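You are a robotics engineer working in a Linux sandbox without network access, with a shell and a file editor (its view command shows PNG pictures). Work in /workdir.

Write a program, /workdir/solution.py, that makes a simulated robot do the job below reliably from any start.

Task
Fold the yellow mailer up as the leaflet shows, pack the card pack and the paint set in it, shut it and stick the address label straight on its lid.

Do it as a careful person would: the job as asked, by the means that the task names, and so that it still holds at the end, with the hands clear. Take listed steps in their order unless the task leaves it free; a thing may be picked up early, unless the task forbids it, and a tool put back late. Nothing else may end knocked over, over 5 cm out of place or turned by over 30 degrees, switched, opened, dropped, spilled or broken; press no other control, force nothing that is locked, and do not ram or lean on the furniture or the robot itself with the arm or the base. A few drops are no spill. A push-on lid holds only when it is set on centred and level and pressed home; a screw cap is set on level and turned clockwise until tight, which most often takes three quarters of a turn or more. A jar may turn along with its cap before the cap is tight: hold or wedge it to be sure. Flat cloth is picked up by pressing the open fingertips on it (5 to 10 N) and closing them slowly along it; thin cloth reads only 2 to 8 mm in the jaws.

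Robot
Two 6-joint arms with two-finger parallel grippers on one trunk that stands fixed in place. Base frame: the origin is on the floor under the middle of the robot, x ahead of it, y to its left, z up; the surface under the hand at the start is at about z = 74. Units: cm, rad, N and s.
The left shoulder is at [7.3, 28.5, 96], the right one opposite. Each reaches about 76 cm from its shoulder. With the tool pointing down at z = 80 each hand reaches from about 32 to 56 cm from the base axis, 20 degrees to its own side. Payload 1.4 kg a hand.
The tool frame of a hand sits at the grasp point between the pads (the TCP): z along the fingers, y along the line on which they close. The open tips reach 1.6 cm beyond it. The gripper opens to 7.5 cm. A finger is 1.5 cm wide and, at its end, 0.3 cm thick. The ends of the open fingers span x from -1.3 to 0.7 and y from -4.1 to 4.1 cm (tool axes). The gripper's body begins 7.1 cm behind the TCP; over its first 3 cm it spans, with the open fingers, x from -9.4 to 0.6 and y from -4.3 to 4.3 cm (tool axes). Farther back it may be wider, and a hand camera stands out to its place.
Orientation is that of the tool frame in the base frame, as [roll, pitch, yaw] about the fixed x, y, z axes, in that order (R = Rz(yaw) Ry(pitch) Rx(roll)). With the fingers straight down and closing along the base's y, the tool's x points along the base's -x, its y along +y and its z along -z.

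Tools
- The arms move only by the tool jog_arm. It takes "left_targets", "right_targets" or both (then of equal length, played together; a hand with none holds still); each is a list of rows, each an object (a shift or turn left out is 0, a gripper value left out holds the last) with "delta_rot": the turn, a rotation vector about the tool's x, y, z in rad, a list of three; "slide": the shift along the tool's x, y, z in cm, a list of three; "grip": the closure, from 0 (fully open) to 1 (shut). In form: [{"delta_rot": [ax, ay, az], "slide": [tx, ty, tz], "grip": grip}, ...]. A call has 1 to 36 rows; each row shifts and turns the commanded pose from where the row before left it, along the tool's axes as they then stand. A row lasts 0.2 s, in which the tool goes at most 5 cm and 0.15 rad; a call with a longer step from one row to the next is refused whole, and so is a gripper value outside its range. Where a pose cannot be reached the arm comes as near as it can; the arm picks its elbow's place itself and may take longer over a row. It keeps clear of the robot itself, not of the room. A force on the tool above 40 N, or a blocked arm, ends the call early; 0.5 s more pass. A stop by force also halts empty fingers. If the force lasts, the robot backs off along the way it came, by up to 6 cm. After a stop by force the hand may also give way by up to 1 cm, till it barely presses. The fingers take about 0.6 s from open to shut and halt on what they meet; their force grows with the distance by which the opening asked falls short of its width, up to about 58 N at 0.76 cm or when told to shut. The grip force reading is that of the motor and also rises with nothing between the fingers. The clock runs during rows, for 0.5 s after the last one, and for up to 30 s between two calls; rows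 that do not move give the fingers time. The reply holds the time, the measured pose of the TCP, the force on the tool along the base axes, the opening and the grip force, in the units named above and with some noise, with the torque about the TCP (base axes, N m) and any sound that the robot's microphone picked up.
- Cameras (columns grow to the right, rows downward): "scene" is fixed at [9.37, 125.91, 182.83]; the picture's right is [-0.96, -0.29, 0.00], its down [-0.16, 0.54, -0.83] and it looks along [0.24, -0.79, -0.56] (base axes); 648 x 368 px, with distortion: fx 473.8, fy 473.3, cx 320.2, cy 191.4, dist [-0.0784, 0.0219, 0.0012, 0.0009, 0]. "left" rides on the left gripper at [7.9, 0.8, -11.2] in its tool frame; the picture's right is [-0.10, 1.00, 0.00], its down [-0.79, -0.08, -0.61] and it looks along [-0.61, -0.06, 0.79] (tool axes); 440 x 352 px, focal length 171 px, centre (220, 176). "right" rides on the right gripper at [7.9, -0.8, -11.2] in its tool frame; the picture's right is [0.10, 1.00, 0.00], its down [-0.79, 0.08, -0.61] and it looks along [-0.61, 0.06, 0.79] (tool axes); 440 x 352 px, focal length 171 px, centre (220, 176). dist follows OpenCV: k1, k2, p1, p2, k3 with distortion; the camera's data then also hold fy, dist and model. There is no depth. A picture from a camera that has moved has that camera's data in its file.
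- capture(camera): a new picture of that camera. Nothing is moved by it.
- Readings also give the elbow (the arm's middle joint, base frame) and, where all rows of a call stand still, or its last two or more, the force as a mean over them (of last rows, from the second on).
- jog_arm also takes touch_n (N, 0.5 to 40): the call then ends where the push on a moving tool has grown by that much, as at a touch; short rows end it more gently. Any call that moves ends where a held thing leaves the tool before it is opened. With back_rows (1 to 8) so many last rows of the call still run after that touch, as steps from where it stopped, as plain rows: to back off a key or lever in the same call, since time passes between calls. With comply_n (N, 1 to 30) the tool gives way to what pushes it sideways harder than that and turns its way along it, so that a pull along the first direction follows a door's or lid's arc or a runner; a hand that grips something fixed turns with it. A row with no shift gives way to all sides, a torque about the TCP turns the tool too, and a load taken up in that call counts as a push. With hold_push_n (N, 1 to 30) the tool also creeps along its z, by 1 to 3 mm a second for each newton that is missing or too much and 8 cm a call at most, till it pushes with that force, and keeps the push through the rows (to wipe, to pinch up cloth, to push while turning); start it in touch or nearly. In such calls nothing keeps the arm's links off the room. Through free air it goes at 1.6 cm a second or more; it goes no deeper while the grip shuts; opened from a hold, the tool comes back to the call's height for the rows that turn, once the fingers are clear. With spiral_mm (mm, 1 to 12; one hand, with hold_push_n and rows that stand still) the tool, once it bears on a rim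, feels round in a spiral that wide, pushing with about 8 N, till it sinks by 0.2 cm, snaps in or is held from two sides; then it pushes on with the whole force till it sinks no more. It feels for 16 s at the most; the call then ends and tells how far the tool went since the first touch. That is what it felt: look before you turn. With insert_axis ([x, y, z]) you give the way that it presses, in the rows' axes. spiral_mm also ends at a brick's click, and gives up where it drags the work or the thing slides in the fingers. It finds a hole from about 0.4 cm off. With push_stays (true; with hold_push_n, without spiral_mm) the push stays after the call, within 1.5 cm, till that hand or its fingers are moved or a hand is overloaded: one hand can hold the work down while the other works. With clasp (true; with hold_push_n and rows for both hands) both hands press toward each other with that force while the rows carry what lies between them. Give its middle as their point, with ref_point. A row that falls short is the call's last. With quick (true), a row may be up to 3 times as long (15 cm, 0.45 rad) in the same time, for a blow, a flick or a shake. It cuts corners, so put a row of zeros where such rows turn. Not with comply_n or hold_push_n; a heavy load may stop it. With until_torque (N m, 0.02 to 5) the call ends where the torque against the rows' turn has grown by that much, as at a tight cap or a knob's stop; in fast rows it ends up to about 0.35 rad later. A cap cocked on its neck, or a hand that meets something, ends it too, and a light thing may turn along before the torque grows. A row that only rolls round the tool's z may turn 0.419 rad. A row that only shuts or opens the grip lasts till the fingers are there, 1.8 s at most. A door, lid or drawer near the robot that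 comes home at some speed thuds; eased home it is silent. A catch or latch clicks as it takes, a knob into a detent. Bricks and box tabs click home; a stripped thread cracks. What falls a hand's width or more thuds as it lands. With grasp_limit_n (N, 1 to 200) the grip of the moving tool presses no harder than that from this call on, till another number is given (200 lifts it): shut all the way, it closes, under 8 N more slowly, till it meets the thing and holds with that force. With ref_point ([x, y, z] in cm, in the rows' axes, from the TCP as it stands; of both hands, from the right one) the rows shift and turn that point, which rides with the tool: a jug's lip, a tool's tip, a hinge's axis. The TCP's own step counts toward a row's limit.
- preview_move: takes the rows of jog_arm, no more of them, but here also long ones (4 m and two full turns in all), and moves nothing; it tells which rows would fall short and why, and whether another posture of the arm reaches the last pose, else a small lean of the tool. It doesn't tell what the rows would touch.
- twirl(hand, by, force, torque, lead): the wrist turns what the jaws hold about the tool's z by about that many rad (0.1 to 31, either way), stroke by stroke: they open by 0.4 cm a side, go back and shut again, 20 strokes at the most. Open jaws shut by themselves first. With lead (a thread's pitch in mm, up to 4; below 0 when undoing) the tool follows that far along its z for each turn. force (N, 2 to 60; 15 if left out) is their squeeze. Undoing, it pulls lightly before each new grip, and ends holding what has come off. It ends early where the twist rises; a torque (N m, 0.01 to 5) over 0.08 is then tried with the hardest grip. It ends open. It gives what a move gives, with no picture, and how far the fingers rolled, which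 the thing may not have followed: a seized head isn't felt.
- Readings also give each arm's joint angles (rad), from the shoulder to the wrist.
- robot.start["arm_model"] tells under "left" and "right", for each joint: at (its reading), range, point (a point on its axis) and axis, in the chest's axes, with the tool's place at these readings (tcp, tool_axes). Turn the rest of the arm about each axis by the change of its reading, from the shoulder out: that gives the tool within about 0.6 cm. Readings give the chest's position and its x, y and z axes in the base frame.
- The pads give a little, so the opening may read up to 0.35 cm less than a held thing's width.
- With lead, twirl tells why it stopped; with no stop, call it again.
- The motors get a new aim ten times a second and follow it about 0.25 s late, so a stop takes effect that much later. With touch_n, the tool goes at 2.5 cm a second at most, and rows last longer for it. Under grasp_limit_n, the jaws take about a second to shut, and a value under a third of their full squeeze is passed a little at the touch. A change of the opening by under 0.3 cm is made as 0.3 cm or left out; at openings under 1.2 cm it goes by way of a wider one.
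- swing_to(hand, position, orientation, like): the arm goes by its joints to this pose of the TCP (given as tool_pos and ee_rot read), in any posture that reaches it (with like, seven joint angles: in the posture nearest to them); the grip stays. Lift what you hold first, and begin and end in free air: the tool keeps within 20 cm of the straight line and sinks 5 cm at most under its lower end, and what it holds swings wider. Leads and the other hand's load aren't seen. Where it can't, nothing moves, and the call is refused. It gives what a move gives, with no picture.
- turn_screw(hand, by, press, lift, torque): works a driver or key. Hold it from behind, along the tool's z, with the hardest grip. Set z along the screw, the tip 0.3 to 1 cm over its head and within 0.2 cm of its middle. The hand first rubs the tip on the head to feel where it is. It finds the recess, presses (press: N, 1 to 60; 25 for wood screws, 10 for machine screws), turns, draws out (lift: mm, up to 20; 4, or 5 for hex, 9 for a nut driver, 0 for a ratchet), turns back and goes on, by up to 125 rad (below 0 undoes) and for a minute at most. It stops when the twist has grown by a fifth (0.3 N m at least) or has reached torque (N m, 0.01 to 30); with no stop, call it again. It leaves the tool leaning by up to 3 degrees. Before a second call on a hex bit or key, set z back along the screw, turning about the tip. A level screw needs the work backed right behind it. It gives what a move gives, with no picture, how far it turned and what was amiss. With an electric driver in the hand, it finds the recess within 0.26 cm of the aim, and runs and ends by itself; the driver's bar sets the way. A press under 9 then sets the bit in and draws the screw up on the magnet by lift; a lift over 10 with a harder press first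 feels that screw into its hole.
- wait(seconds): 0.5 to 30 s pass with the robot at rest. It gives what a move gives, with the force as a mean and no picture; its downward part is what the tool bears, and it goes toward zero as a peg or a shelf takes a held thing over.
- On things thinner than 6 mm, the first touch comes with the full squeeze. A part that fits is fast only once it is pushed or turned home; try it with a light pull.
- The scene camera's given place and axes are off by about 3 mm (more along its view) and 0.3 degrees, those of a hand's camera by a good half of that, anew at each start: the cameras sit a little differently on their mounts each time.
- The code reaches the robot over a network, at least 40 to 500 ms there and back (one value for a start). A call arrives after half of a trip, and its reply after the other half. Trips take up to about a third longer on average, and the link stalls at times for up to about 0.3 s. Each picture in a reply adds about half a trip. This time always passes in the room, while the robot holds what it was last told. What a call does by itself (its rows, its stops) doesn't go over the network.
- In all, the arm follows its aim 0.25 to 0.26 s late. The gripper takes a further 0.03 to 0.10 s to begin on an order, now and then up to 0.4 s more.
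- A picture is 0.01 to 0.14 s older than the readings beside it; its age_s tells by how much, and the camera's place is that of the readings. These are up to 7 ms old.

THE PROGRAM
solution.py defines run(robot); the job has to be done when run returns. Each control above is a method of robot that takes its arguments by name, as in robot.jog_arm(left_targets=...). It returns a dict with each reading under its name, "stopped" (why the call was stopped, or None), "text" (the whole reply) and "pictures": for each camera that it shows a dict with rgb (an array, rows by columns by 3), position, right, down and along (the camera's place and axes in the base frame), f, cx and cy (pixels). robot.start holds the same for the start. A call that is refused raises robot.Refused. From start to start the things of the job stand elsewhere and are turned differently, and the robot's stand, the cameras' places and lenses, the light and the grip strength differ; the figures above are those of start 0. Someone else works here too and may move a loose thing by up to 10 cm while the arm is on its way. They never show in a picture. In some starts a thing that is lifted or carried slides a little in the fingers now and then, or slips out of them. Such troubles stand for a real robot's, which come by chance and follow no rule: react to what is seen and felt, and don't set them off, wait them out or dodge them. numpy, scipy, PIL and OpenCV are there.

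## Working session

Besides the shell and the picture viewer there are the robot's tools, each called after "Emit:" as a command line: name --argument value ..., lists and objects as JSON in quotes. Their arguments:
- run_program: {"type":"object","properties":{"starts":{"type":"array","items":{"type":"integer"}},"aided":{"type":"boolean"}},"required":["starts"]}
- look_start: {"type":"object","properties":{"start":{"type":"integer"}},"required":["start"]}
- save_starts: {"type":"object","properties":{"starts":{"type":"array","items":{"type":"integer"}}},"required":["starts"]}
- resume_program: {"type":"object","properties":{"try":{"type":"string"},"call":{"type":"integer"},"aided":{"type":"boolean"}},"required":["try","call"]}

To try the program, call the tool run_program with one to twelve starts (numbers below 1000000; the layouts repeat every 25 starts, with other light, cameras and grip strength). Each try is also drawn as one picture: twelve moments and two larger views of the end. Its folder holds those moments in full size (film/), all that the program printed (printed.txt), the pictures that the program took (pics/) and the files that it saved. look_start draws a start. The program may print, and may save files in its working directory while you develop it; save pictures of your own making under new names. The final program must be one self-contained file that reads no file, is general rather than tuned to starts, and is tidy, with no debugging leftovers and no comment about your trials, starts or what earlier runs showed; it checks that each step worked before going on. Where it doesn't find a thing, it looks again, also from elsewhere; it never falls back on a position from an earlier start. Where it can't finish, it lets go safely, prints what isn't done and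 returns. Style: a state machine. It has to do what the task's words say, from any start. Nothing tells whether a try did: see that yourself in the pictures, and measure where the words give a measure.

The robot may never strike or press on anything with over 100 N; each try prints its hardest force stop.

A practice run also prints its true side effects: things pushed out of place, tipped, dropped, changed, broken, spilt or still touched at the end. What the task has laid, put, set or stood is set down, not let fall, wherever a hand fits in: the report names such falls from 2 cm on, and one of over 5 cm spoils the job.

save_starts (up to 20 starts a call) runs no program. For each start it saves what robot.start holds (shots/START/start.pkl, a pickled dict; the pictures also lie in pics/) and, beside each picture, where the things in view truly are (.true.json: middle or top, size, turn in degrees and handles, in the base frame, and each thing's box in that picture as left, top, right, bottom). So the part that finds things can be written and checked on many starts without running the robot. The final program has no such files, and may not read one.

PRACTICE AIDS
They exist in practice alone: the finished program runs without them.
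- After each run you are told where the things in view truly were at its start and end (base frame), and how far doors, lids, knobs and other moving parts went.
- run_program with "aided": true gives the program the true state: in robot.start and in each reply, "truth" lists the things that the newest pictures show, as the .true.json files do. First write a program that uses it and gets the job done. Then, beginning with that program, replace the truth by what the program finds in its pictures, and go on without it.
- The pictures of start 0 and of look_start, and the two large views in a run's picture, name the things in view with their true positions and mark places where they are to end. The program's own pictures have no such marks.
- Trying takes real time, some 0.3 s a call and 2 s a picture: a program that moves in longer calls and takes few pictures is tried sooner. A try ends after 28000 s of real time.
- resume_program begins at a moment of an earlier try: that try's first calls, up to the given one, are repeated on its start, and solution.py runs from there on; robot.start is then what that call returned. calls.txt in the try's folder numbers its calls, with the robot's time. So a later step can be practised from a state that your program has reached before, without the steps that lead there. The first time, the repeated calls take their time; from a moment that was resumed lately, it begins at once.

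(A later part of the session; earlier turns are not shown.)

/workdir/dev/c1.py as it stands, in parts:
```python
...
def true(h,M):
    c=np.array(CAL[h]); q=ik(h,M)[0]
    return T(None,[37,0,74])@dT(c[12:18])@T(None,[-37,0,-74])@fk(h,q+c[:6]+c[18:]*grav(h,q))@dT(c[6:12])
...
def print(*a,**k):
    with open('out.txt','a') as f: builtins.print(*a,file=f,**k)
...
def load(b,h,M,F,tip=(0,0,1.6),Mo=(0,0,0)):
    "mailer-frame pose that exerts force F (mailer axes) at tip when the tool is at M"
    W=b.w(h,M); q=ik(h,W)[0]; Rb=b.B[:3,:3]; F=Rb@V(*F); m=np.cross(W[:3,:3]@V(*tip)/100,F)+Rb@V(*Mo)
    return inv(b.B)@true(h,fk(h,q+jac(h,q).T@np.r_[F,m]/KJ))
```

```bash
cd /workdir; ls; ls dev src runs | head -120; cat src/a_geo.py
```

```text
dev
pics
runs
shots
solution.py
src
start0
v
dev:
b.py
c1.py
cal.pkl
cal.py
cal2.py
colfit.py
colfit2.py
colfit3.py
e1.py
e10.py
e2.py
e3.py
e4.py
e5.py
e6.py
e7.py
e8.py
e9.py
flat.py
geo.py
k.py
kin0.py
mk.sh
mont.py
rect.py
stiff.py
tab.py
u.py

runs:
003_start0
004_start18
005_start1
006_start1
006_start26
007_start1
008_start1
009_start1
010_start1
011_start1
012_start1
012_start101
012_start126
012_start26
012_start51
012_start76
013_start1
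014_start1
015_start1
016_start1
016_start26
016_start51
017_start1
018_start1
019_start1
020_start1
021_start1

src:
a_geo.py
import cv2
import numpy as np
from scipy.ndimage import map_coordinates
from scipy.optimize import least_squares
from scipy.spatial.transform import Rotation

# ---------------------------------------------------------------- geometry

X, Y, Z = np.eye(3)
TABLE = 74.0


def vec(*values):
    return np.array(values, float)


def unit(v):
    return np.asarray(v, float) / np.linalg.norm(v)


def sind(deg):
    return np.sin(np.radians(deg))


def cosd(deg):
    return np.cos(np.radians(deg))


def wrap(deg, period=360):
    return (deg + period / 2) % period - period / 2


def turn(axis, deg):
    """Rotation matrix about an axis."""
    x, y, z = unit(axis)
    K = np.array([[0, -z, y], [z, 0, -x], [-y, x, 0]])
    return np.eye(3) + sind(deg) * K + (1 - cosd(deg)) * K @ K


def pose(R=None, p=None):
    M = np.eye(4)
    if R is not None:
        M[:3, :3] = R
    if p is not None:
        M[:3, 3] = p
    return M


def flat_pose(x, y, yaw, z=TABLE):
    return pose(turn(Z, yaw), (x, y, z))


def yaw_of(M):
    return np.degrees(np.arctan2(M[1, 0], M[0, 0]))


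def twist(x):
    """Pose from a rotation vector and a shift."""
    return pose(Rotation.from_rotvec(x[:3]).as_matrix(), x[3:6])


def inv(M):
    return pose(M[:3, :3].T, -M[:3, :3].T @ M[:3, 3])


def apply(M, points):
    return np.asarray(points, float) @ M[:3, :3].T + M[:3, 3]


def shifted(M, by):
    return pose(None, by) @ M


def rotvec(R):
    return Rotation.from_matrix(R).as_rotvec()


def distance(A, B):
    """Shift (cm) and turn (rad) between two poses."""
    cosine = (np.sum(A[:3, :3] * B[:3, :3]) - 1) / 2
    return np.linalg.norm(A[:3, 3] - B[:3, 3]), np.arccos(np.clip(cosine, -1, 1))


def blend(A, B, t):
    step = rotvec(A[:3, :3].T @ B[:3, :3])
    return pose(A[:3, :3] @ Rotation.from_rotvec(step * t).as_matrix(),
                A[:3, 3] * (1 - t) + B[:3, 3] * t)


def aim(z, x):
    """Tool orientation with the fingers along z and the camera side toward x."""
    z = unit(z)
    x = unit(x - z * np.dot(x, z))
    return np.column_stack([x, np.cross(z, x), z])


def tip_at(R, point, side=0.0):
    """Tool pose with a fingertip, `side` cm off the middle, at a point."""
    return pose(R, np.asarray(point, float) - R @ vec(0, side, TIP))


# ---------------------------------------------------------------- arm model

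TIP = 1.6
OPEN = 7.5
LIMITS = np.array([[-2.58, 3.02], [-1.536, 2.06], [0.035, 3.054],
                   [-1.536, 1.536], [0.035, 3.107], [-2.06, 2.06]])
STIFFNESS = vec(80, 80, 80, 10, 10, 10)
FRICTION = np.radians([0.15, 0.5, 0.35, 0.3, 0.28, 0.33])
FLANGE = np.array([[0, 0, 1], [0, 1, 0], [-1, 0, 0.0]])
HAND = vec(16.63, 0, -4.4)
UPPER, FORE, WRIST = 26.4, vec(24.5, 0, 6), 7.4


def rot_x(a):
    c, s = np.cos(a), np.sin(a)
    return np.array([[1, 0, 0], [0, c, -s], [0, s, c]])


def rot_y(a):
    c, s = np.cos(a), np.sin(a)
    return np.array([[c, 0, s], [0, 1, 0], [-s, 0, c]])


def rot_z(a):
    c, s = np.cos(a), np.sin(a)
    return np.array([[c, -s, 0], [s, c, 0], [0, 0, 1]])


def chain(side, q):
    """Tool pose, joint places and joint axes; side is +1 (left) or -1."""
    R = rot_z(-side * q[0])
    root = vec(6, 30 * side, 96)
    shoulder, across = root + 2 * R[:, 0], R[:, 1]
    R = R @ rot_y(q[1])
    elbow = shoulder + UPPER * R[:, 2]
    R = R @ rot_y(q[2] - np.pi / 2)
    pitch = elbow + R @ FORE
    R = R @ rot_y(q[3])
    wrist, up = pitch + WRIST * R[:, 0], R[:, 2]
    R = R @ rot_z(side * (q[4] - np.pi / 2)) @ rot_x(-side * q[5])
    places = np.array([root, shoulder, elbow, pitch, wrist, wrist])
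    axes = np.array([-side * Z, across, across, across, side * up, -side * R[:, 0]])
    return pose(R @ FLANGE, wrist + R @ HAND), places, axes


def inverse(side, M):
    """Joint angles for a tool pose, and their margin to the limits (rad)."""
    R = M[:3, :3] @ FLANGE.T
    wrist = M[:3, 3] - R @ HAND - vec(6, 30 * side, 96)
    bearing = np.arctan2(wrist[1], wrist[0])
    L = rot_z(-bearing) @ R
    yaw, pitch = np.arcsin(np.clip(L[1, 0], -1, 1)), np.arctan2(-L[2, 0], L[0, 0])
    N = (rot_y(pitch) @ rot_z(yaw)).T @ L
    out = np.hypot(wrist[0], wrist[1]) - 2 - WRIST * np.cos(pitch)
    up = wrist[2] + WRIST * np.sin(pitch)
    fore, span = np.hypot(FORE[0], FORE[2]), np.hypot(out, up)
    bend = np.arccos(np.clip((span ** 2 - UPPER ** 2 - fore ** 2) / (2 * UPPER * fore), -1, 1))
    q1 = np.arctan2(out, up) - np.arctan2(fore * np.sin(bend), UPPER + fore * np.cos(bend))
    q2 = bend + np.arctan2(FORE[2], FORE[0])
    q = vec(-side * bearing, q1, q2, pitch - q1 - q2 + np.pi / 2,
            side * yaw + np.pi / 2, -side * np.arctan2(N[2, 1], N[1, 1]))
    return q, min((q - LIMITS[:, 0]).min(), (LIMITS[:, 1] - q).min(), (UPPER + fore - span) / 10)


def torques(side, q, force, point, moment=(0, 0, 0)):
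    """Joint torques (N m) that exert a force at a point, and a moment."""
    _, places, axes = chain(side, q)
    return np.sum(axes * (np.cross((point - places) / 100, force) + moment), axis=1)


def weight_torques(side, q):
    M, P, axes = chain(side, q)
    centres = np.array([(P[1] + P[2]) / 2, (P[2] + P[3]) / 2, P[3], P[4], apply(M, (-4, 0, -9))])
    weights = vec(1.3, 1.0, 0.45, 0.4, 0.9) * 0.098
    carried = np.array([[1, 1, 1, 1, 1], [1, 1, 1, 1, 1], [0, 1, 1, 1, 1],
                        [0, 0, 0, 1, 1], [0, 0, 0, 0, 1], [0, 0, 0, 0, 1]]) * weights
    lever = carried @ centres - carried.sum(1)[:, None] * P
    return axes[:, 1] * lever[:, 0] - axes[:, 0] * lever[:, 1]


def true_pose(side, q, errors):
    """Where the tool is, given joint offsets, tool and stand errors and sag."""
    middle = pose(None, (37, 0, TABLE))
    M = chain(side, q + errors[:6] + errors[18:24] * weight_torques(side, q))[0]
    return middle @ twist(errors[12:18]) @ inv(middle) @ M @ twist(errors[6:12])


# Balls (x, y, z, radius) that cover one finger and the rest of a hand.
FINGER = np.array([[0, .2, .3, .45], [-1, .2, 0, .4], [0, .4, -1.5, .6], [-2, .4, -1.6, .5],
                   [0, .6, -3.2, .7], [-3, .6, -3.2, .7], [-1.5, .7, -3.5, .7],
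                   [-.3, .9, -5.2, 1], [-3, .9, -5.3, 1], [-5.6, .9, -5.3, 1],
                   [-.5, 1.1, -7, 1.1], [-4.4, 1.1, -7, 1.1], [-8.3, 1.1, -7, 1.1]])
BODY = np.array([[x, y, -8.8, 1.8] for x in (-1.1, -4.4, -7.7) for y in (-2.6, 0, 2.6)]
                + [[-4.4, 0, -12.5, 3.5], [7.9, 1, -11.5, 2], [7.9, -1, -11.5, 2],
                   [4.8, 0, -12, 1.3], [2, 0, -12, 1.3]])


def arm_balls(side, q, M, opening):
    """Centres and radii of balls that cover a hand, its wrist and forearm."""
    finger = FINGER + (0, opening / 2, 0, 0)
    hand = np.vstack([finger, finger * (1, -1, 1, 1), BODY])
    _, P, axes = chain(side, q)
    up, back = side * axes[4], unit(P[2] - P[3])
    links = [P[4] + 3 * up, P[4] - 2.5 * up, P[3] - 3 * side * axes[3], P[3],
             (P[3] + P[4]) / 2 + 4 * up, P[3] + 6 * back, P[3] + 12 * back]
    return (np.vstack([apply(M, hand[:, :3]), links]),
            np.r_[hand[:, 3], 5.6, 3.8, 3.8, 4.5, 4.3, 4.8, 4.0])


# ---------------------------------------------------------------- the mailer
# Its frame: origin on the table under the middle of the base, X to the right,
# Y toward the lid. Flaps that come in pairs are keyed (name, +1 or -1 along X).

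CARD = 0.3


def mirrored(half):
    return half + [(-x, y) for x, y in half[::-1]]


def mailer_panels():
    """name: (parent, middle of the crease, direction away from it, outline)."""
    panels = {
        'base': (None, (0, 0), (0, 1), mirrored([(9.32, -5.91), (9.32, 5.91)])),
        'front': ('base', (0, -5.91), (0, -1), mirrored([(8.99, -11.95), (8.99, -5.91)])),
        'back': ('base', (0, 5.91), (0, 1), mirrored([(8.99, 5.91), (8.99, 11.97)])),
        'lid': ('back', (0, 11.97), (0, 1), mirrored([(8.22, 11.97), (8.22, 23.46)])),
        'tuck': ('lid', (0, 23.46), (0, 1), mirrored(
            [(7.75, 23.46), (7.75, 27), (7.5, 27.9), (6.7, 28.65), (5.6, 28.95)]))}
    ear = [(8.99, 6.15), (14.5, 6.15), (14.5, 10.15), (12.3, 11.65), (8.99, 11.85)]
    pairs = {
        'front ear': ('front', (8.99, -9), [(x, -y) for x, y in ear[::-1]]),
        'back ear': ('back', (8.99, 9), ear),
        'wing': ('lid', (8.22, 18.5), [(8.22, 12.05), (9.5, 12.6), (11, 13.7), (12.4, 15.5), (13.4, 17.1),
                                       (13.45, 19), (13.3, 21.1), (8.22, 22.9)]),
        'outer': ('base', (9.32, 0), [(9.32, -5.95), (15.44, -5.95), (15.44, 5.95), (9.32, 5.95)]),
        'rim': ('outer', (15.44, 0), [(15.44, -5.65), (16.11, -5.65), (16.11, 5.65), (15.44, 5.65)]),
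        'inner': ('rim', (16.11, 0), [(16.11, -5.65), (22, -5.35), (22, 5.35), (16.11, 5.65)])}
    for s in (1, -1):
        for name, (parent, (x, y), outline) in pairs.items():
            panels[name, s] = ((parent, s) if parent in pairs else parent, (s * x, y), (s, 0),
                               [(s * a, b) for a, b in outline[::s]])
    return {name: (parent, vec(*crease, CARD / 2), vec(*away, 0), np.array(outline, float))
            for name, (parent, crease, away, outline) in panels.items()}


PANELS = mailer_panels()


def outside(outline, points):
    """How far points lie outside a convex, counter-clockwise outline."""
    along = np.roll(outline, -1, 0) - outline
    normals = along[:, ::-1] * (1, -1) / np.linalg.norm(along, axis=1)[:, None]
    return (points @ normals.T - np.sum(outline * normals, 1)).max(-1)


class Mailer:
    """Where the mailer lies and how far each flap is folded (degrees)."""

    def __init__(self, place, angles=None):
        self.place = place
        self.angles = dict(dict.fromkeys(PANELS, 0.0), **{})
        self.angles.update(angles or {})

    def but(self, angles=(), place=None):
        return Mailer(self.place if place is None else place, {**self.angles, **dict(angles)})

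    def frames(self):
        """For each panel, the pose that takes its flat outline to where it is."""
        frames = {None: self.place}
        for name, (parent, crease, away, _) in PANELS.items():
            R = turn((away[1], -away[0], 0), self.angles[name])
            frames[name] = frames[parent] @ pose(R, crease - R @ crease)
        del frames[None]
        return frames

    def flap(self, name, angle=None):
        """Frame of a flap: origin on its crease, y away from it, z out of its inner face."""
        mailer = self if angle is None else self.but({name: angle})
        _, crease, away, _ = PANELS[name]
        return mailer.frames()[name] @ pose(np.column_stack([np.cross(away, Z), away, Z]), crease)

    def gaps(self, centres, radii):
        """Clearance of each panel from a set of balls."""
        result = {}
        for name, frame in self.frames().items():
            local = apply(inv(frame), centres)
            beside = np.maximum(outside(PANELS[name][3], local[:, :2]), 0)
            result[name] = np.hypot(beside, local[:, 2] - CARD / 2) - radii - CARD / 2
        return result
```

```bash
cd /workdir; cat dev/b.py; cat dev/c1.py; cat dev/mk.sh; cat dev/u.py; cat dev/mont.py
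```

```text
import pickle
np.set_printoptions(precision=2,suppress=True,linewidth=160)
DOWN=aim(-Z,x=-X)
def lerp(A,B,t):
    rv=Ro.from_matrix(A[:3,:3].T@B[:3,:3]).as_rotvec()
    return T(A[:3,:3]@Ro.from_rotvec(rv*t).as_matrix(),A[:3,3]*(1-t)+B[:3,3]*t)
def gap(A,B): return np.linalg.norm(A[:3,3]-B[:3,3]),Ro.from_matrix(A[:3,:3].T@B[:3,:3]).magnitude()
class Bot:
    def __init__(s,robot,res=None):
        s.robot=robot; s.r=robot.start; s.log=[]; s.n=0; s.truth={}; s.states={}
        if res:
            st=pickle.load(open('/workdir/runs/%s/states.pkl'%res[0],'rb')); s.n=res[1]; s.cmd,s.r=st[s.n]; s.states={k:v for k,v in st.items() if k<=s.n}
        else: s.cmd={h:s.read(h) for h in SIDE}
    def tick(s):
        s.n+=1; s.states[s.n]=(dict(s.cmd),{k:v for k,v in s.r.items() if k!='pictures'}); pickle.dump(s.states,open('states.pkl','wb'))
    def wait(s,t): s.r=s.robot.wait(seconds=t); s.tick()
    def read(s,h): return T(Ro.from_euler('xyz',s.r[h+'_ee_rot']).as_matrix(),s.r[h+'_tool_pos'])
    def q(s,h): return np.delete(s.r[h+'_joint angles'],2)
    def play(s,paths,grips={},say=True,**kw):
        n=max(len(p) for p in paths.values())
        for i in range(0,n,36):
            a={}
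            for h,p in paths.items():
                p=(list(p)+[p[-1]]*n)[i:min(n,i+36)]; rows=[]
                for M in p:
                    D=inv(s.cmd[h])@M; s.cmd[h]=M
                    rows.append({'slide':D[:3,3].tolist(),'delta_rot':Ro.from_matrix(D[:3,:3]).as_rotvec().tolist()})
                    g=grips.get(h)
                    if g is not None: rows[-1]['grip']=float(g if np.isscalar(g) else g[min(len(g)-1,i+len(rows)-1)])
                a[h+'_targets']=rows
            s.r=s.robot.jog_arm(**a,**kw)
            extra=[l for l in s.r['text'].split('\n') if not l.startswith(('left','right','chest','time','truth')) or 'short' in l]
            if say:
                for h in paths: print(' t%.1f %s at'%(s.r['time'],h[0]),s.read(h)[:3,3],'err',s.read(h)[:3,3]-s.cmd[h][:3,3],'%.1fdeg'%np.degrees(gap(s.read(h),s.cmd[h])[1]),'F',s.r[h+'_wrist_force'],'o',s.r[h+'_opening'],s.r['stopped'] or '',*extra)
            if s.r['stopped'] or 'short' in s.r['text']:
                for h in paths: s.cmd[h]=s.read(h)
                s.tick(); return s.r
            s.tick()
        return s.r
    def line(s,h,*goals,v=3.,w=0.12):
        out=[];A=s.cmd[h]
        for B in goals:
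            d,a=gap(A,B); n=int(max(1,np.ceil(d/v),np.ceil(a/w)))
            out+=[lerp(A,B,(i+1)/n) for i in range(n)];A=B
        m=min(ik(h,M)[1] for M in out)
        if m<0: print('  !! ik margin',h,m,ik(h,out[-1])[0])
        return out
    def go(s,h,*goals,grip=None,v=3.,w=0.12,**kw): return s.play({h:s.line(h,*goals,v=v,w=w)},{h:grip},**kw)
    def jgo(s,goals,grips={},**kw):
        paths={}
        for h,B in goals.items():
            q0=ik(h,s.cmd[h])[0];q1,m=ik(h,B)
            if m<0: print('  !! ik margin',h,m,q1)
            n=1
            while True:
                p=[fk(h,q0+(q1-q0)*i/n) for i in range(n+1)]
                g=np.array([gap(a,b) for a,b in zip(p,p[1:])])
                if g[:,0].max()<4 and g[:,1].max()<0.14: break
                n+=1
            paths[h]=p[1:]
        return s.play(paths,grips,**kw)
    def cap(s,c,tag=''):
        r=s.robot.capture(camera=c); p=r['pictures'][c]; s.tick()
        for t in r.get('truth',[]): s.truth[t['name']]=t
        s.log.append(dict(cam=c,tag=tag,pic=p,r={k:v for k,v in s.r.items() if k not in('pictures',)},truth=r.get('truth'),cmd=dict(s.cmd)))
        pickle.dump(s.log,open('log.pkl','wb'))
        s.seen=r.get('truth',[])
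        return p
    def angles(s):
        print('   angles',{t['name'][14:]:t['now'] for t in s.seen if 'now' in t and abs(t['now'])>0.4},[(t['centre'],t['yaw'],t['tilt']) for t in s.seen if t['name']=='yellow mailer'])
    def box(s):
        for t in s.r.get('truth',[]): s.truth[t['name']]=t
        t=s.truth['yellow mailer']; return T(rot(Z,t['yaw']),[*t['centre'][:2],74])
CAL={'left': [-0.00926, -0.00993, 0.01169, -0.03934, -0.02908, 0.07549, -0.00068, 0.00033, -0.00071, 0.08975, 0.12275, -0.22972, 0.0025, -0.01045, 0.00102, -0.48844, 0.34111, 0.36686, 0.0, 0.00123, -0.00084, 0.00912, 0.01441, 0.0054], 'right': [-0.00312, -0.00151, 0.01235, 0.01452, -0.00227, -0.01853, -0.00055, -0.00209, -0.00033, 0.10462, 0.05762, 0.2576, -0.00373, -0.02199, 0.00616, 0.95048, 0.142, 0.32079, 0.0, 0.00088, -0.00039, 0.00841, 0.0115, 0.00685]}
def dT(x): return T(Ro.from_rotvec(x[:3]).as_matrix(),x[3:6])
def grav(h,q):
    def U(q):
        M,P,R5=fk(h,q,True)
        return 1.3*(P[0][2]+P[1][2])/2+1.0*(P[1][2]+P[2][2])/2+.45*P[2][2]+.4*P[3][2]+.9*ap(M,[-4.0,0,-9])[2]
    return np.array([(U(q+1e-4*e)-U(q))/1e-4 for e in np.eye(6)])*-0.098
def true(h,M):
    c=np.array(CAL[h]); q=ik(h,M)[0]
    return T(None,[37,0,74])@dT(c[12:18])@T(None,[-37,0,-74])@fk(h,q+c[:6]+c[18:]*grav(h,q))@dT(c[6:12])
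def toread(h,Mt):
    M=Mt
    for _ in range(3): M=M@inv(true(h,M))@Mt
    return M
def at(R,p,tip=(0,0,1.6)): return T(R,np.array(p,float)-R@np.array(tip,float))
class Short(Exception): pass
HS=np.array([[0,0,.5,1.2],[-1.5,0,-3,2],[-3.5,0,-6,3],[-7,0,-6,2.5],[-1.8,2,-9,2.8],[-1.8,-2,-9,2.8],[-7,2,-9,2.8],[-7,-2,-9,2.8],[-4.4,0,-13,4],[7.9,0,-11.2,2.8],[2,0,-12,2],[0,3.9,0,1.2],[0,-3.9,0,1.2],[-2,4.5,-5,1.8],[-2,-4.5,-5,1.8]])
def spheres(h,M):
    M,P,R5=fk(h,ik(h,M)[0],True); f=unit(P[2]-P[1]); u=R5@Z; e=R5@Y*SIDE[h]
    return np.r_[ap(M,HS[:,:3]),[P[3]+3*u,P[3]-3*u,P[2]-3*e,P[2],P[2]-5*f,P[2]-12*f,(P[2]+P[3])/2+4*u]],np.r_[HS[:,3],5.8,4,4,4.5,5,4.2,4.5]
def clear(L,R):
    a,r=spheres('left',L); b,_=spheres('right',R); return (np.linalg.norm(a[:,None]-b,axis=-1)-r[:,None]-r).min()
class Dev(Bot):
    B=T(rot(Z,-88.3),[36.7,1.4,74])
    def w(s,h,M): return toread(h,s.B@M)
    def now(s,h): return inv(s.B)@true(h,s.read(h))
    def mv(s,h,*Ms,tip=(0,0,1.6),cap=None,**kw):
        r=s.go(h,*[s.w(h,M) for M in Ms],say=False,**kw); s.rep(h,tip,cap); return r
    def jmv(s,h,M,grip=None,tip=(0,0,1.6),cap=None):
        s.jgo({h:s.w(h,M)},{h:grip},say=False); s.rep(h,tip,cap)
    def rep(s,h,tip=(0,0,1.6),cap=None):
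        r=s.r; s.seen=r.get('truth',[])
        if cap: s.cap(cap)
        extra=[l for l in r['text'].split('\n') if not l.startswith(('left','right','chest','time','truth','stopped')) or 'short' in l]
        m=[inv(s.B)@T(rot(Z,t['yaw']),t['centre']) for t in s.seen if t['name']=='yellow mailer']
        tip=V(tip[0],np.sign(tip[1])*r[h+'_opening']/2,tip[2])
        print('#%d'%s.n,h[0],'tip',ap(s.now(h),tip),'lag',s.B[:3,:3].T@(s.cmd[h][:3,3]-s.read(h)[:3,3]),'F',(s.B[:3,:3].T@r[h+'_wrist_force']).round(1),'o',r[h+'_opening'],r['stopped'] or '',*extra,
              ' '.join('%s=%.0f'%(''.join(w[0] for w in t['name'][14:].split()),t['now']) for t in s.seen if 'now' in t and abs(t['now'])>0.6),
              *['| box %.1f %.1f %.1f %.0f'%(*k[:3,3],np.degrees(np.arctan2(k[1,0],k[0,0]))) for k in m])
        if 'short' in r['text']: raise Short()
    def seq(s,h,Ms,grip=None,tip=(0,0,1.6),cap=None,**kw):
        s.play({h:[s.w(h,M) for M in Ms]},{h:grip},say=False,**kw); s.rep(h,tip,cap)
    def sync(s):
        for t in s.r['truth']:
            if t['name']=='yellow mailer':
                for u in s.r['truth']:
                    if 'axis' in u and u['name'].endswith('outer wall'):
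                        pass
                s.B=T(rot(Z,t['yaw']),[*t['centre'][:2],74]); print('B',t['centre'],t['yaw'])
import builtins,os
def print(*a,**k):
    with open('out.txt','a') as f: builtins.print(*a,file=f,**k)
def tiltX(a): return aim(rot(X,a)@-Z,x=X)   # a>0: fingers point to +Y (body toward -Y)
def hold(b,p=(-4,2),dz=-1.6):
    RL=aim([0.5,0.0,-1],x=V(-.6,-1,0))
    b.jmv('left',at(RL,[*p,9]),grip=1); b.mv('left',at(RL,[*p,dz]),v=1.5)

def run(robot):
    try: main(robot)
    except Short: pass
KJ=V(80,80,80,10,10,10)
def jac(h,q):
    M=fk(h,q); J=np.zeros((6,6))
    for i in range(6):
        N=fk(h,q+1e-5*np.eye(6)[i]); J[:3,i]=(N[:3,3]-M[:3,3])/1e-5/100; J[3:,i]=Ro.from_matrix(N[:3,:3]@M[:3,:3].T).as_rotvec()/1e-5
    return J
def load(b,h,M,F,tip=(0,0,1.6),Mo=(0,0,0)):
    "mailer-frame pose that exerts force F (mailer axes) at tip when the tool is at M"
    W=b.w(h,M); q=ik(h,W)[0]; Rb=b.B[:3,:3]; F=Rb@V(*F); m=np.cross(W[:3,:3]@V(*tip)/100,F)+Rb@V(*Mo)
    return inv(b.B)@true(h,fk(h,q+jac(h,q).T@np.r_[F,m]/KJ))
#!/bin/bash
cd /workdir/dev
(sed '/^if __name__/,$d' k.py; cat b.py; cat "$@") > /workdir/solution.py
python3 -c "import ast;ast.parse(open('/workdir/solution.py').read())"
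import numpy as np, pickle, json, cv2
np.set_printoptions(precision=2,suppress=True,linewidth=160)
def start(s): return pickle.load(open(f'/workdir/shots/{s}/start.pkl','rb'))
def truth(s):
    T={}
    for c in ['scene','left','right']:
        for t in json.load(open(f'/workdir/shots/{s}/pics/000_{c}.true.json'))['things']: T[t['name']]=t
    return T
def loadpic(f):
    p=json.load(open(f[:-4]+'.json'))
    p={k:(np.array(v) if isinstance(v,list) else v) for k,v in p.items()}
    p['rgb']=cv2.imread(f)[:,:,::-1].copy(); return p
def KD(p): return np.array([[p['f'],0,p['cx']],[0,p.get('fy',p['f']),p['cy']],[0,0,1.]]),np.array(p.get('dist',[0,0,0,0,0]),float)
def ray(p,uv):
    K,D=KD(p); n=cv2.undistortPoints(np.array(uv,float).reshape(-1,1,2),K,D).reshape(-1,2)
    return n[:,:1]*p['right']+n[:,1:]*p['down']+p['along']
def onz(p,uv,z):
    d=ray(p,uv); return p['position']+d*((z-p['position'][2])/d[:,2:])
import sys
from PIL import Image, ImageDraw
def mont(files,out,cols=3,scale=1.0,rot=False,crop=None):
    ims=[]
    for f in files:
        im=Image.open(f).convert('RGB')
        if crop: im=im.crop(crop)
        if rot and im.width<=440: im=im.rotate(180)
        im=im.resize((int(im.width*scale),int(im.height*scale)),Image.LANCZOS)
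        ImageDraw.Draw(im).text((3,3),f.split('/')[-1][:-4],fill=(255,0,0))
        ims.append(im)
    w=max(i.width for i in ims);h=max(i.height for i in ims)
    W=Image.new('RGB',(w*min(cols,len(ims)),h*((len(ims)+cols-1)//cols)))
    for i,im in enumerate(ims): W.paste(im,((i%cols)*w,(i//cols)*h))
    W.save(out)
if __name__=='__main__':
    import argparse
    a=argparse.ArgumentParser();a.add_argument('f',nargs='+');a.add_argument('-o',default='/workdir/v/m.png');a.add_argument('-c',type=int,default=3);a.add_argument('-s',type=float,default=1);a.add_argument('-r',action='store_true');a.add_argument('--crop',type=int,nargs=4)
    x=a.parse_args();mont(x.f,x.o,x.c,x.s,x.r,x.crop)
```

```bash
cd /workdir; cat dev/e10.py; echo ------; cat dev/e9.py; echo -----; cat dev/flat.py; echo ----; cat dev/cal2.py; cat dev/rect.py
```

```text
def wall(th,r=3.,x=4.5,dz=0,side=0):
    d=V(0,-np.cos(np.radians(th)),np.sin(np.radians(th)))
    return T(aim(-d,x=X)@rot(Y,side),V(x,-5.91,.15+dz)+r*d)
def main(robot):
    b=Dev(robot,('020_start1',58)); h='right'
    sd=-30*np.sign((wall(90)[:3,:3]@rot(Y,30)@Z)[0])
    b.sync()
    W=lambda a,**k:wall(a,4.2,5,side=sd,**k)
    last=75
    for th,t in ((115,0),(130,0),(130,30),(130,60)):
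        b.mv(h,*[W(a) for a in np.arange(last,th+1,5)],grip=1)
        while t>0: b.wait(min(t,30)); t-=30
        b.mv(h,*[W(a) for a in np.arange(th,99,-5)])
        A=np.arange(100,74,-2.5); b.seq(h,[W(a) for a in A],grip=np.clip(np.linspace(1,-.5,len(A)),0,1)); b.wait(3); b.rep(h); b.sync()
        b.mv(h,W(75),grip=1); last=75
    b.mv(h,W(75),grip=0)
    out=V(0,3.75,1.6); R=tiltX(0)
    b.mv(h,at(R,[0,-6,9],[0,0,1.6]))
------
def wall(th,r=3.,x=4.5,dz=0,side=0):
    d=V(0,-np.cos(np.radians(th)),np.sin(np.radians(th)))
    return T(aim(-d,x=X)@rot(Y,side),V(x,-5.91,.15+dz)+r*d)
def main(robot):
    b=Dev(robot,('017_start1',33)); h='right'; b.sync()
    out=V(0,1.9,1.6)
    b.mv(h,at(tiltX(0),[5,-13,6],out),at(tiltX(35),[5,-11.5,2],out),grip=.5,tip=out)
    b.mv(h,at(tiltX(35),[5,-10.3,.4],out),at(tiltX(35),[5,-9.3,.2],out),tip=out,v=1,cap='right')
    b.mv(h,wall(55,4.2,5),grip=1,grasp_limit_n=30,v=.4)
    b.mv(h,wall(55,4.2,5)); last=55
    for th in (90,105,120,135):
        sd=0 if th<91 else -30*np.sign((wall(90)[:3,:3]@rot(Y,30)@Z)[0])
        b.mv(h,*[wall(a,4.2,5,side=sd) for a in np.arange(last,th+1,5)],grip=1)
        if th==120: b.wait(20); b.rep(h)
        b.mv(h,*[wall(a,4.2,5,side=sd) for a in np.arange(th,th-31,-5)])
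        b.mv(h,wall(th-30,4.2,5,side=sd),grip=.5); b.wait(1); b.rep(h); b.sync()
        sd=-30*np.sign((wall(90)[:3,:3]@rot(Y,30)@Z)[0])
        b.mv(h,wall(th-35,4.2,5,side=sd)); b.mv(h,wall(th-35,4.2,5,side=sd),grip=1); last=th-35
-----
from rect import *
from scipy.optimize import least_squares
from scipy.ndimage import map_coordinates
HALF=[(0,-10.95),(0.55,-11.1),(0.95,-11.5),(1.1,-11.95),(9,-11.95),(9,-11.85),(12.3,-11.65),(14.5,-10.15),(14.5,-5.95),(15.44,-5.95),(15.44,-5.65),(16.1,-5.65),(22,-5.35),(22,5.35),(16.1,5.65),(15.44,5.65),(15.44,5.95),(14.5,5.95),(14.5,10.15),(12.3,11.65),(9,11.85),(8.3,12.05),(9.5,12.6),(11,13.7),(12.4,15.5),(13.4,17.1),(13.45,19),(13.3,21.1),(8.4,22.85),(8.2,23.5),(7.75,23.5),(7.75,27),(7.5,27.9),(6.7,28.65),(5.6,28.95),(0,28.95)]
OUT=np.array(HALF+[(-x,y) for x,y in HALF[-2:0:-1]])
def samples(poly,step=0.4,minlen=1.5):
    P=[];N=[]
    for a,b in zip(poly,np.roll(poly,-1,0)):
        L=np.linalg.norm(b-a)
        if L<minlen: continue
        n=int(L/step); t=(np.arange(n)+.5)/n; t=t[(t*L>0.3)&((1-t)*L>0.3)]
        P+=list(a+np.outer(t,b-a)); N+=[[(b-a)[1]/L,-(b-a)[0]/L]]*len(t)
    return np.array(P),np.array(N)
def yellow(rgb):
    i=rgb.astype(np.float32); return (i[...,0]-i[...,2])/(i.sum(-1)+40)
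def dT(x): return T(Ro.from_rotvec(x[:3]).as_matrix(),x[3:6])
def fit(p,B,C,draw=None):
    rgb=p['rgb'].astype(np.float32); Yl=rgb[...,0]-rgb[...,2]; dark=cv2.dilate((rgb.max(-1)<62).astype(np.uint8),np.ones((3,3)))
    P2,N2=samples(OUT); N3=np.c_[N2,N2[:,0]*0]
    for rng in [25,16,8,4,3,3]:
        c=ap(inv(B),C[:3,3]); near=((c[:2]-P2)*N2).sum(1)>0
        P=ap(B,np.c_[P2,np.where(near,0.15,0.3)]); uv=proj(p,P,C); t3=np.cross(Z,N3)@B[:3,:3].T
        t=proj(p,P+.01*t3,C)-uv; n=np.c_[t[:,1],-t[:,0]]; n/=np.linalg.norm(n,axis=1)[:,None]
        n*=np.sign(((proj(p,P+.01*N3@B[:3,:3].T,C)-uv)*n).sum(1))[:,None]
        s=np.arange(-rng-1.5,rng+1.51,.5); S=uv[:,None]+s[None,:,None]*n[:,None]
        pr=map_coordinates(Yl,[S[...,1],S[...,0]],order=1,cval=np.nan); dk=map_coordinates(dark,[S[...,1],S[...,0]],order=0,cval=1)
        g=np.nan_to_num(pr[:,:-4]-pr[:,4:])*(dk[:,4:]==0); sc=s[2:-2]; i=np.clip(g.argmax(1),1,len(sc)-2); j=np.arange(len(i))
        a,b,c_=g[j,i-1],g[j,i],g[j,i+1]; off=sc[i]+.5*np.clip(.5*(a-c_)/(a-2*b+c_-1e-6),-1,1)
        ok=(b>35)&(ap(inv(C),P)[:,2]>3); E=(uv+off[:,None]*n)[ok]
        f=lambda x:((proj(p,P[ok],C@dT(x))-E)*n[ok]).sum(1)
        r=least_squares(f,np.zeros(6),loss='cauchy',f_scale=max(.4,rng/8),x_scale=[.05]*3+[1]*3); C=C@dT(r.x)
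    return C,r.fun,P2[ok],N2[ok],E
if __name__=='__main__':
    log=pickle.load(open('/workdir/runs/005_start1/log.pkl','rb')); B=T(rot(Z,-88.3),[36.7,1.4,74]); ims=[]
    for L in log:
        if L['cam']!='left': continue
        p=L['pic']; r=L['r']; M=T(Ro.from_euler('xyz',r['left_ee_rot']).as_matrix(),r['left_tool_pos']); Cr=camT(p); mount=inv(M)@Cr
        C,res,_,_,E=fit(p,B,Cr); Mt=C@inv(mount)
        print(M[:3,3],len(res),'med %.2f'%np.median(abs(res)),'dp',Mt[:3,3]-M[:3,3],'rot(base)',np.degrees(Ro.from_matrix(Mt[:3,:3]@M[:3,:3].T).as_rotvec()),mount[:3,3])
        im=rect(p,B,C); cv2.polylines(im,[np.round((OUT-[-24,31])*[30,-30]).astype(np.int32)],True,(255,0,0)); ims.append(im)
    W=ims[6].copy(); W[:600]=ims[2][:600]; W[:330]=ims[5][:330]; W[600:1000,1000:]=ims[7][600:1000,1000:]
    cv2.imwrite('/workdir/v/m.png',grid(W)[:,:,::-1])
    print(mount)
----
from flat import *
data=pickle.load(open('cal.pkl','rb'))
def grav(h,q):
    def U(q):
        M,P,R5=fk(h,q,True)
        return 1.3*(P[0][2]+P[1][2])/2+1.0*(P[1][2]+P[2][2])/2+.45*P[2][2]+.4*P[3][2]+.9*ap(M,[-4.0,0,-9])[2]
    return np.array([(U(q+1e-4*e)-U(q))/1e-4 for e in np.eye(6)])*-0.098
def run(D,h,parts):
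    Q=[ik(h,d[0])[0] for d in D]; G=[grav(h,q) for q in Q]; S=[np.sign(ik(h,d[3])[0]-q) for d,q in zip(D,Q)]
    sz={'dq':6,'g':6,'tool':6,'base':6,'sg':6,'dir':6,'gain':6}
    sig={'dq':[.05]*6,'g':[.02]*6,'tool':[.005]*3+[.2]*3,'base':[.01]*3+[.3]*3,'sg':[.02]*6,'dir':[.01]*6,'gain':[.02]*6}
    sg=np.concatenate([sig[p] for p in parts])
    def f(x,full=False):
        v={p:np.zeros(6) for p in sz}; v.update({p:x[6*i:6*i+6] for i,p in enumerate(parts)}); out=[]
        for d,q,g,s in zip(D,Q,G,S):
            Bs=T(None,[37,0,74])@dT(v['base'])@T(None,[-37,0,-74])
            M=Bs@fk(h,q+v['dq']+v['g']*g+v['sg']*np.tanh(g/0.1)+v['dir']*s+v['gain']*(q-[.5,.4,1.8,.6,1.57,0]))@dT(v['tool'])
            e=inv(M)@d[1]; out.append(np.r_[e[:3,3],np.degrees(Ro.from_matrix(e[:3,:3]).as_rotvec())])
        out=np.array(out)
        if full: return out,v
        return np.r_[(out/[.05,.05,.05,.15,.15,.15]).ravel(),x/sg]
    r=least_squares(f,np.zeros(6*len(parts)),loss='soft_l1',x_scale=sg); o,v=f(r.x,True)
    print(' ',parts,'rms',np.sqrt((o**2).mean(0)))
    return v
for k,D in data.items():
    D=[d for d in D if d[2]<.35]; print(k,len(D))
    for parts in [['dq','tool','base'],['dq','tool','base','g'],['dq','tool','base','g','sg'],['dq','tool','base','g','dir'],['dq','tool','base','g','gain'],['dq','tool','base','g','sg','dir']]:
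        v=run(D,k[1],parts)
    for p in parts: print('     ',p,np.degrees(v[p]) if p not in('tool','base') else np.r_[np.degrees(v[p][:3]),v[p][3:]])
from u import *
from k import *
def camT(p): return T(np.column_stack([p['right'],p['down'],p['along']]),p['position'])
def proj(p,P,C=None):
    C=camT(p) if C is None else C
    Q=ap(inv(C),P); K,D=KD(p); x=Q[...,0]/Q[...,2];y=Q[...,1]/Q[...,2]; r=x*x+y*y
    k=1+D[0]*r+D[1]*r*r+D[4]*r**3
    xd=x*k+2*D[2]*x*y+D[3]*(r+2*x*x); yd=y*k+D[2]*(r+2*y*y)+2*D[3]*x*y
    return np.stack([K[0,0]*xd+K[0,2],K[1,1]*yd+K[1,2]],-1)
def rect(p,B,C=None,s=30,z=0.3,ext=(-24,24,-14,31)):
    gx,gy=np.meshgrid(np.arange(ext[0],ext[1],1/s),np.arange(ext[3],ext[2],-1/s))
    P=ap(B,np.stack([gx,gy,gx*0+z],-1)); uv=proj(p,P,C).astype(np.float32)
    return cv2.remap(p['rgb'],uv[...,0],uv[...,1],cv2.INTER_CUBIC)
def grid(im,s=30,ext=(-24,24,-14,31),step=2):
    im=im.copy()
    for x in range(ext[0],ext[1],step):
        for y in range(ext[2],ext[3],step):
            cv2.circle(im,(int((x-ext[0])*s),int((ext[3]-y)*s)),1,(0,0,255),-1)
        cv2.putText(im,str(x),(int((x-ext[0])*s)-8,12),0,0.4,(255,255,255))
    for y in range(ext[2],ext[3],step): cv2.putText(im,str(y),(0,int((ext[3]-y)*s)+4),0,0.4,(255,255,255))
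    return im
def boxT(t): return T(rot(Z,t['yaw']),[*t['centre'][:2],74])
if __name__=='__main__':
    # align several scene views on each other and take the median
    ims=[]
    for s in [2,3,7,12,13,14,18,20,23,9,6]:
        ims.append(rect(start(s)['pictures']['scene'],boxT(truth(s)['yellow mailer'])))
    def yel(i): i=i.astype(np.float32); return np.clip(((i[...,0]-i[...,2])/(i.sum(-1)+30)-0.1)*5,0,1)
    ref=yel(ims[6]); out=[]
    for im in ims:
        W=np.eye(2,3,dtype=np.float32)
        _,W=cv2.findTransformECC(cv2.GaussianBlur(ref,(0,0),6),cv2.GaussianBlur(yel(im),(0,0),6),W,cv2.MOTION_EUCLIDEAN)
        print(W[:,2]/30); a=cv2.warpAffine(im,W,im.shape[1::-1],flags=cv2.INTER_LINEAR+cv2.WARP_INVERSE_MAP).astype(float)
        out.append(a*200/np.median(a[900:950,700:740,0]))
    cv2.imwrite('/workdir/v/m.png',grid(np.clip(np.median(out,0),0,255).astype(np.uint8))[:,:,::-1])
```

View /workdir/start0/pics/000_scene.png

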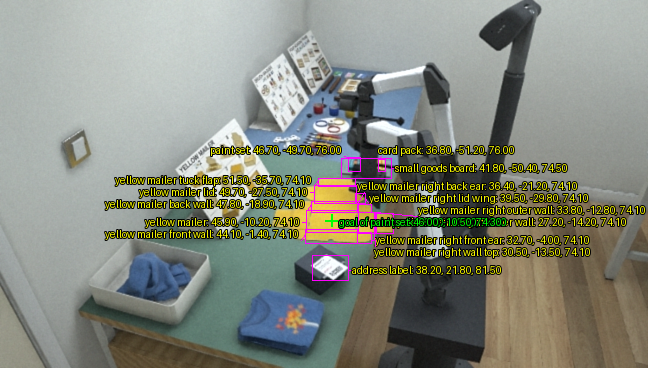

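```bash
cd /workdir; python3 - <<'E'
import json
T=json.load(open('shots/1/pics/000_scene.true.json'))
for t in T['things']: print(t)
E
ls v | head -80; ls runs/021_start1 runs/021_start1/*
```

```text
{'name': 'yellow mailer', 'centre': [36.7, 1.4, 74.1], 'size': [18.6, 11.8, 0.3], 'yaw': -88.0, 'tilt': 0, 'foot_top_z': [74.0, 74.3], 'box': [311, 200, 369, 257]}
{'name': 'card pack', 'centre': [44.5, -31.8, 76.0], 'size': [9.0, 5.6, 1.8], 'yaw': -172.0, 'tilt': 0, 'foot_top_z': [75.1, 76.9], 'box': [334, 120, 364, 136]}
{'name': 'yellow mailer inside', 'top': [37.1, 1.4, 74.3], 'size': [14.2, 9.1], 'yaw': -88.0}
{'name': 'paint set', 'centre': [45.1, -41.8, 76.0], 'size': [8.8, 5.0, 1.8], 'yaw': -179.0, 'tilt': 0, 'foot_top_z': [75.1, 76.9], 'box': [342, 101, 369, 119]}
{'name': 'address label', 'centre': [42.7, 30.3, 81.5], 'size': [7.0, 9.0, 0.0], 'yaw': -73.0, 'tilt': 0, 'foot_top_z': [81.4, 81.6], 'box': [260, 288, 301, 320]}
{'name': 'yellow mailer left front ear', 'centre': [27.6, 12.8, 74.1], 'handles': [[27.9, 14.9, 74.1]], 'moves': 'turns', 'axis': [1.0, 0.03, 0.0], 'pivot': [27.5, 10.2, 74.1], 'now': -0.0, 'shut_open': [90.0, 0.0], 'box': [349, 257, 373, 280]}
{'name': 'yellow mailer left outer wall', 'centre': [36.4, 13.8, 74.1], 'moves': 'turns', 'axis': [1.0, 0.03, 0.0], 'pivot': [36.5, 10.8, 74.1], 'now': -0.0, 'shut_open': [90.0, 0.0], 'box': [303, 245, 352, 278]}
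{'name': 'yellow mailer left wall top', 'centre': [36.3, 17.2, 74.1], 'moves': 'turns', 'axis': [1.0, 0.03, 0.0], 'pivot': [36.3, 16.9, 74.1], 'now': 0.0, 'shut_open': [90.0, 0.0], 'box': [304, 265, 344, 280]}
{'name': 'yellow mailer front wall', 'centre': [27.8, 1.2, 74.1], 'moves': 'turns', 'axis': [-0.03, 1.0, 0.0], 'pivot': [30.8, 1.3, 74.1], 'now': 0.0, 'shut_open': [90.0, 0.0], 'box': [352, 202, 388, 263]}
{'name': 'yellow mailer left inner wall', 'centre': [36.2, 20.5, 74.1], 'handles': [[36.1, 22.8, 74.1]], 'moves': 'turns', 'axis': [1.0, 0.03, 0.0], 'pivot': [36.3, 17.5, 74.1], 'now': 0.0, 'shut_open': [90.0, 0.0], 'box': [298, 267, 344, 301]}
{'name': 'yellow mailer left back ear', 'centre': [45.2, 13.3, 74.1], 'handles': [[44.8, 15.3, 74.1]], 'moves': 'turns', 'axis': [1.0, 0.03, 0.0], 'pivot': [45.5, 10.7, 74.1], 'now': 0.0, 'shut_open': [90.0, 0.0], 'box': [289, 238, 310, 261]}
{'name': 'yellow mailer back wall', 'centre': [45.7, 1.7, 74.1], 'moves': 'turns', 'axis': [0.03, -1.0, 0.0], 'pivot': [42.6, 1.6, 74.1], 'now': -0.0, 'shut_open': [90.0, 0.0], 'box': [291, 187, 323, 244]}
{'name': 'yellow mailer right inner wall', 'centre': [37.2, -17.7, 74.1], 'handles': [[37.3, -19.9, 74.1]], 'moves': 'turns', 'axis': [-1.0, -0.03, 0.0], 'pivot': [37.2, -14.7, 74.1], 'now': 0.0, 'shut_open': [90.0, 0.0]}
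{'name': 'yellow mailer right wall top', 'centre': [37.1, -14.3, 74.1], 'moves': 'turns', 'axis': [-1.0, -0.03, 0.0], 'pivot': [37.1, -14.0, 74.1], 'now': 0.0, 'shut_open': [90.0, 0.0]}
{'name': 'yellow mailer right front ear', 'centre': [28.2, -10.4, 74.1], 'handles': [[28.7, -12.5, 74.1]], 'moves': 'turns', 'axis': [-1.0, -0.03, 0.0], 'pivot': [27.9, -7.8, 74.1], 'now': -0.0, 'shut_open': [90.0, 0.0], 'box': [369, 199, 388, 207]}
{'name': 'yellow mailer right outer wall', 'centre': [37.1, -11.0, 74.1], 'moves': 'turns', 'axis': [-1.0, -0.03, 0.0], 'pivot': [37.0, -7.9, 74.1], 'now': -0.0, 'shut_open': [90.0, 0.0]}
a.png
all0.png
all1.png
all2.png
b.png
left.png
m.png
right.png
scene.png
runs/021_start1/calls.txt
runs/021_start1/film.png
runs/021_start1/out.txt
runs/021_start1/printed.txt
runs/021_start1/solution.py
runs/021_start1/states.pkl

runs/021_start1:
calls.txt
film
film.png
out.txt
printed.txt
solution.py
states.pkl

runs/021_start1/film:
00_119s.png
01_126s.png
02_134s.png
03_134s.png
04_144s.png
05_153s.png
06_183s.png
07_193s.png
08_227s.png
09_227s.png
10_258s.png
11_271s.png
```

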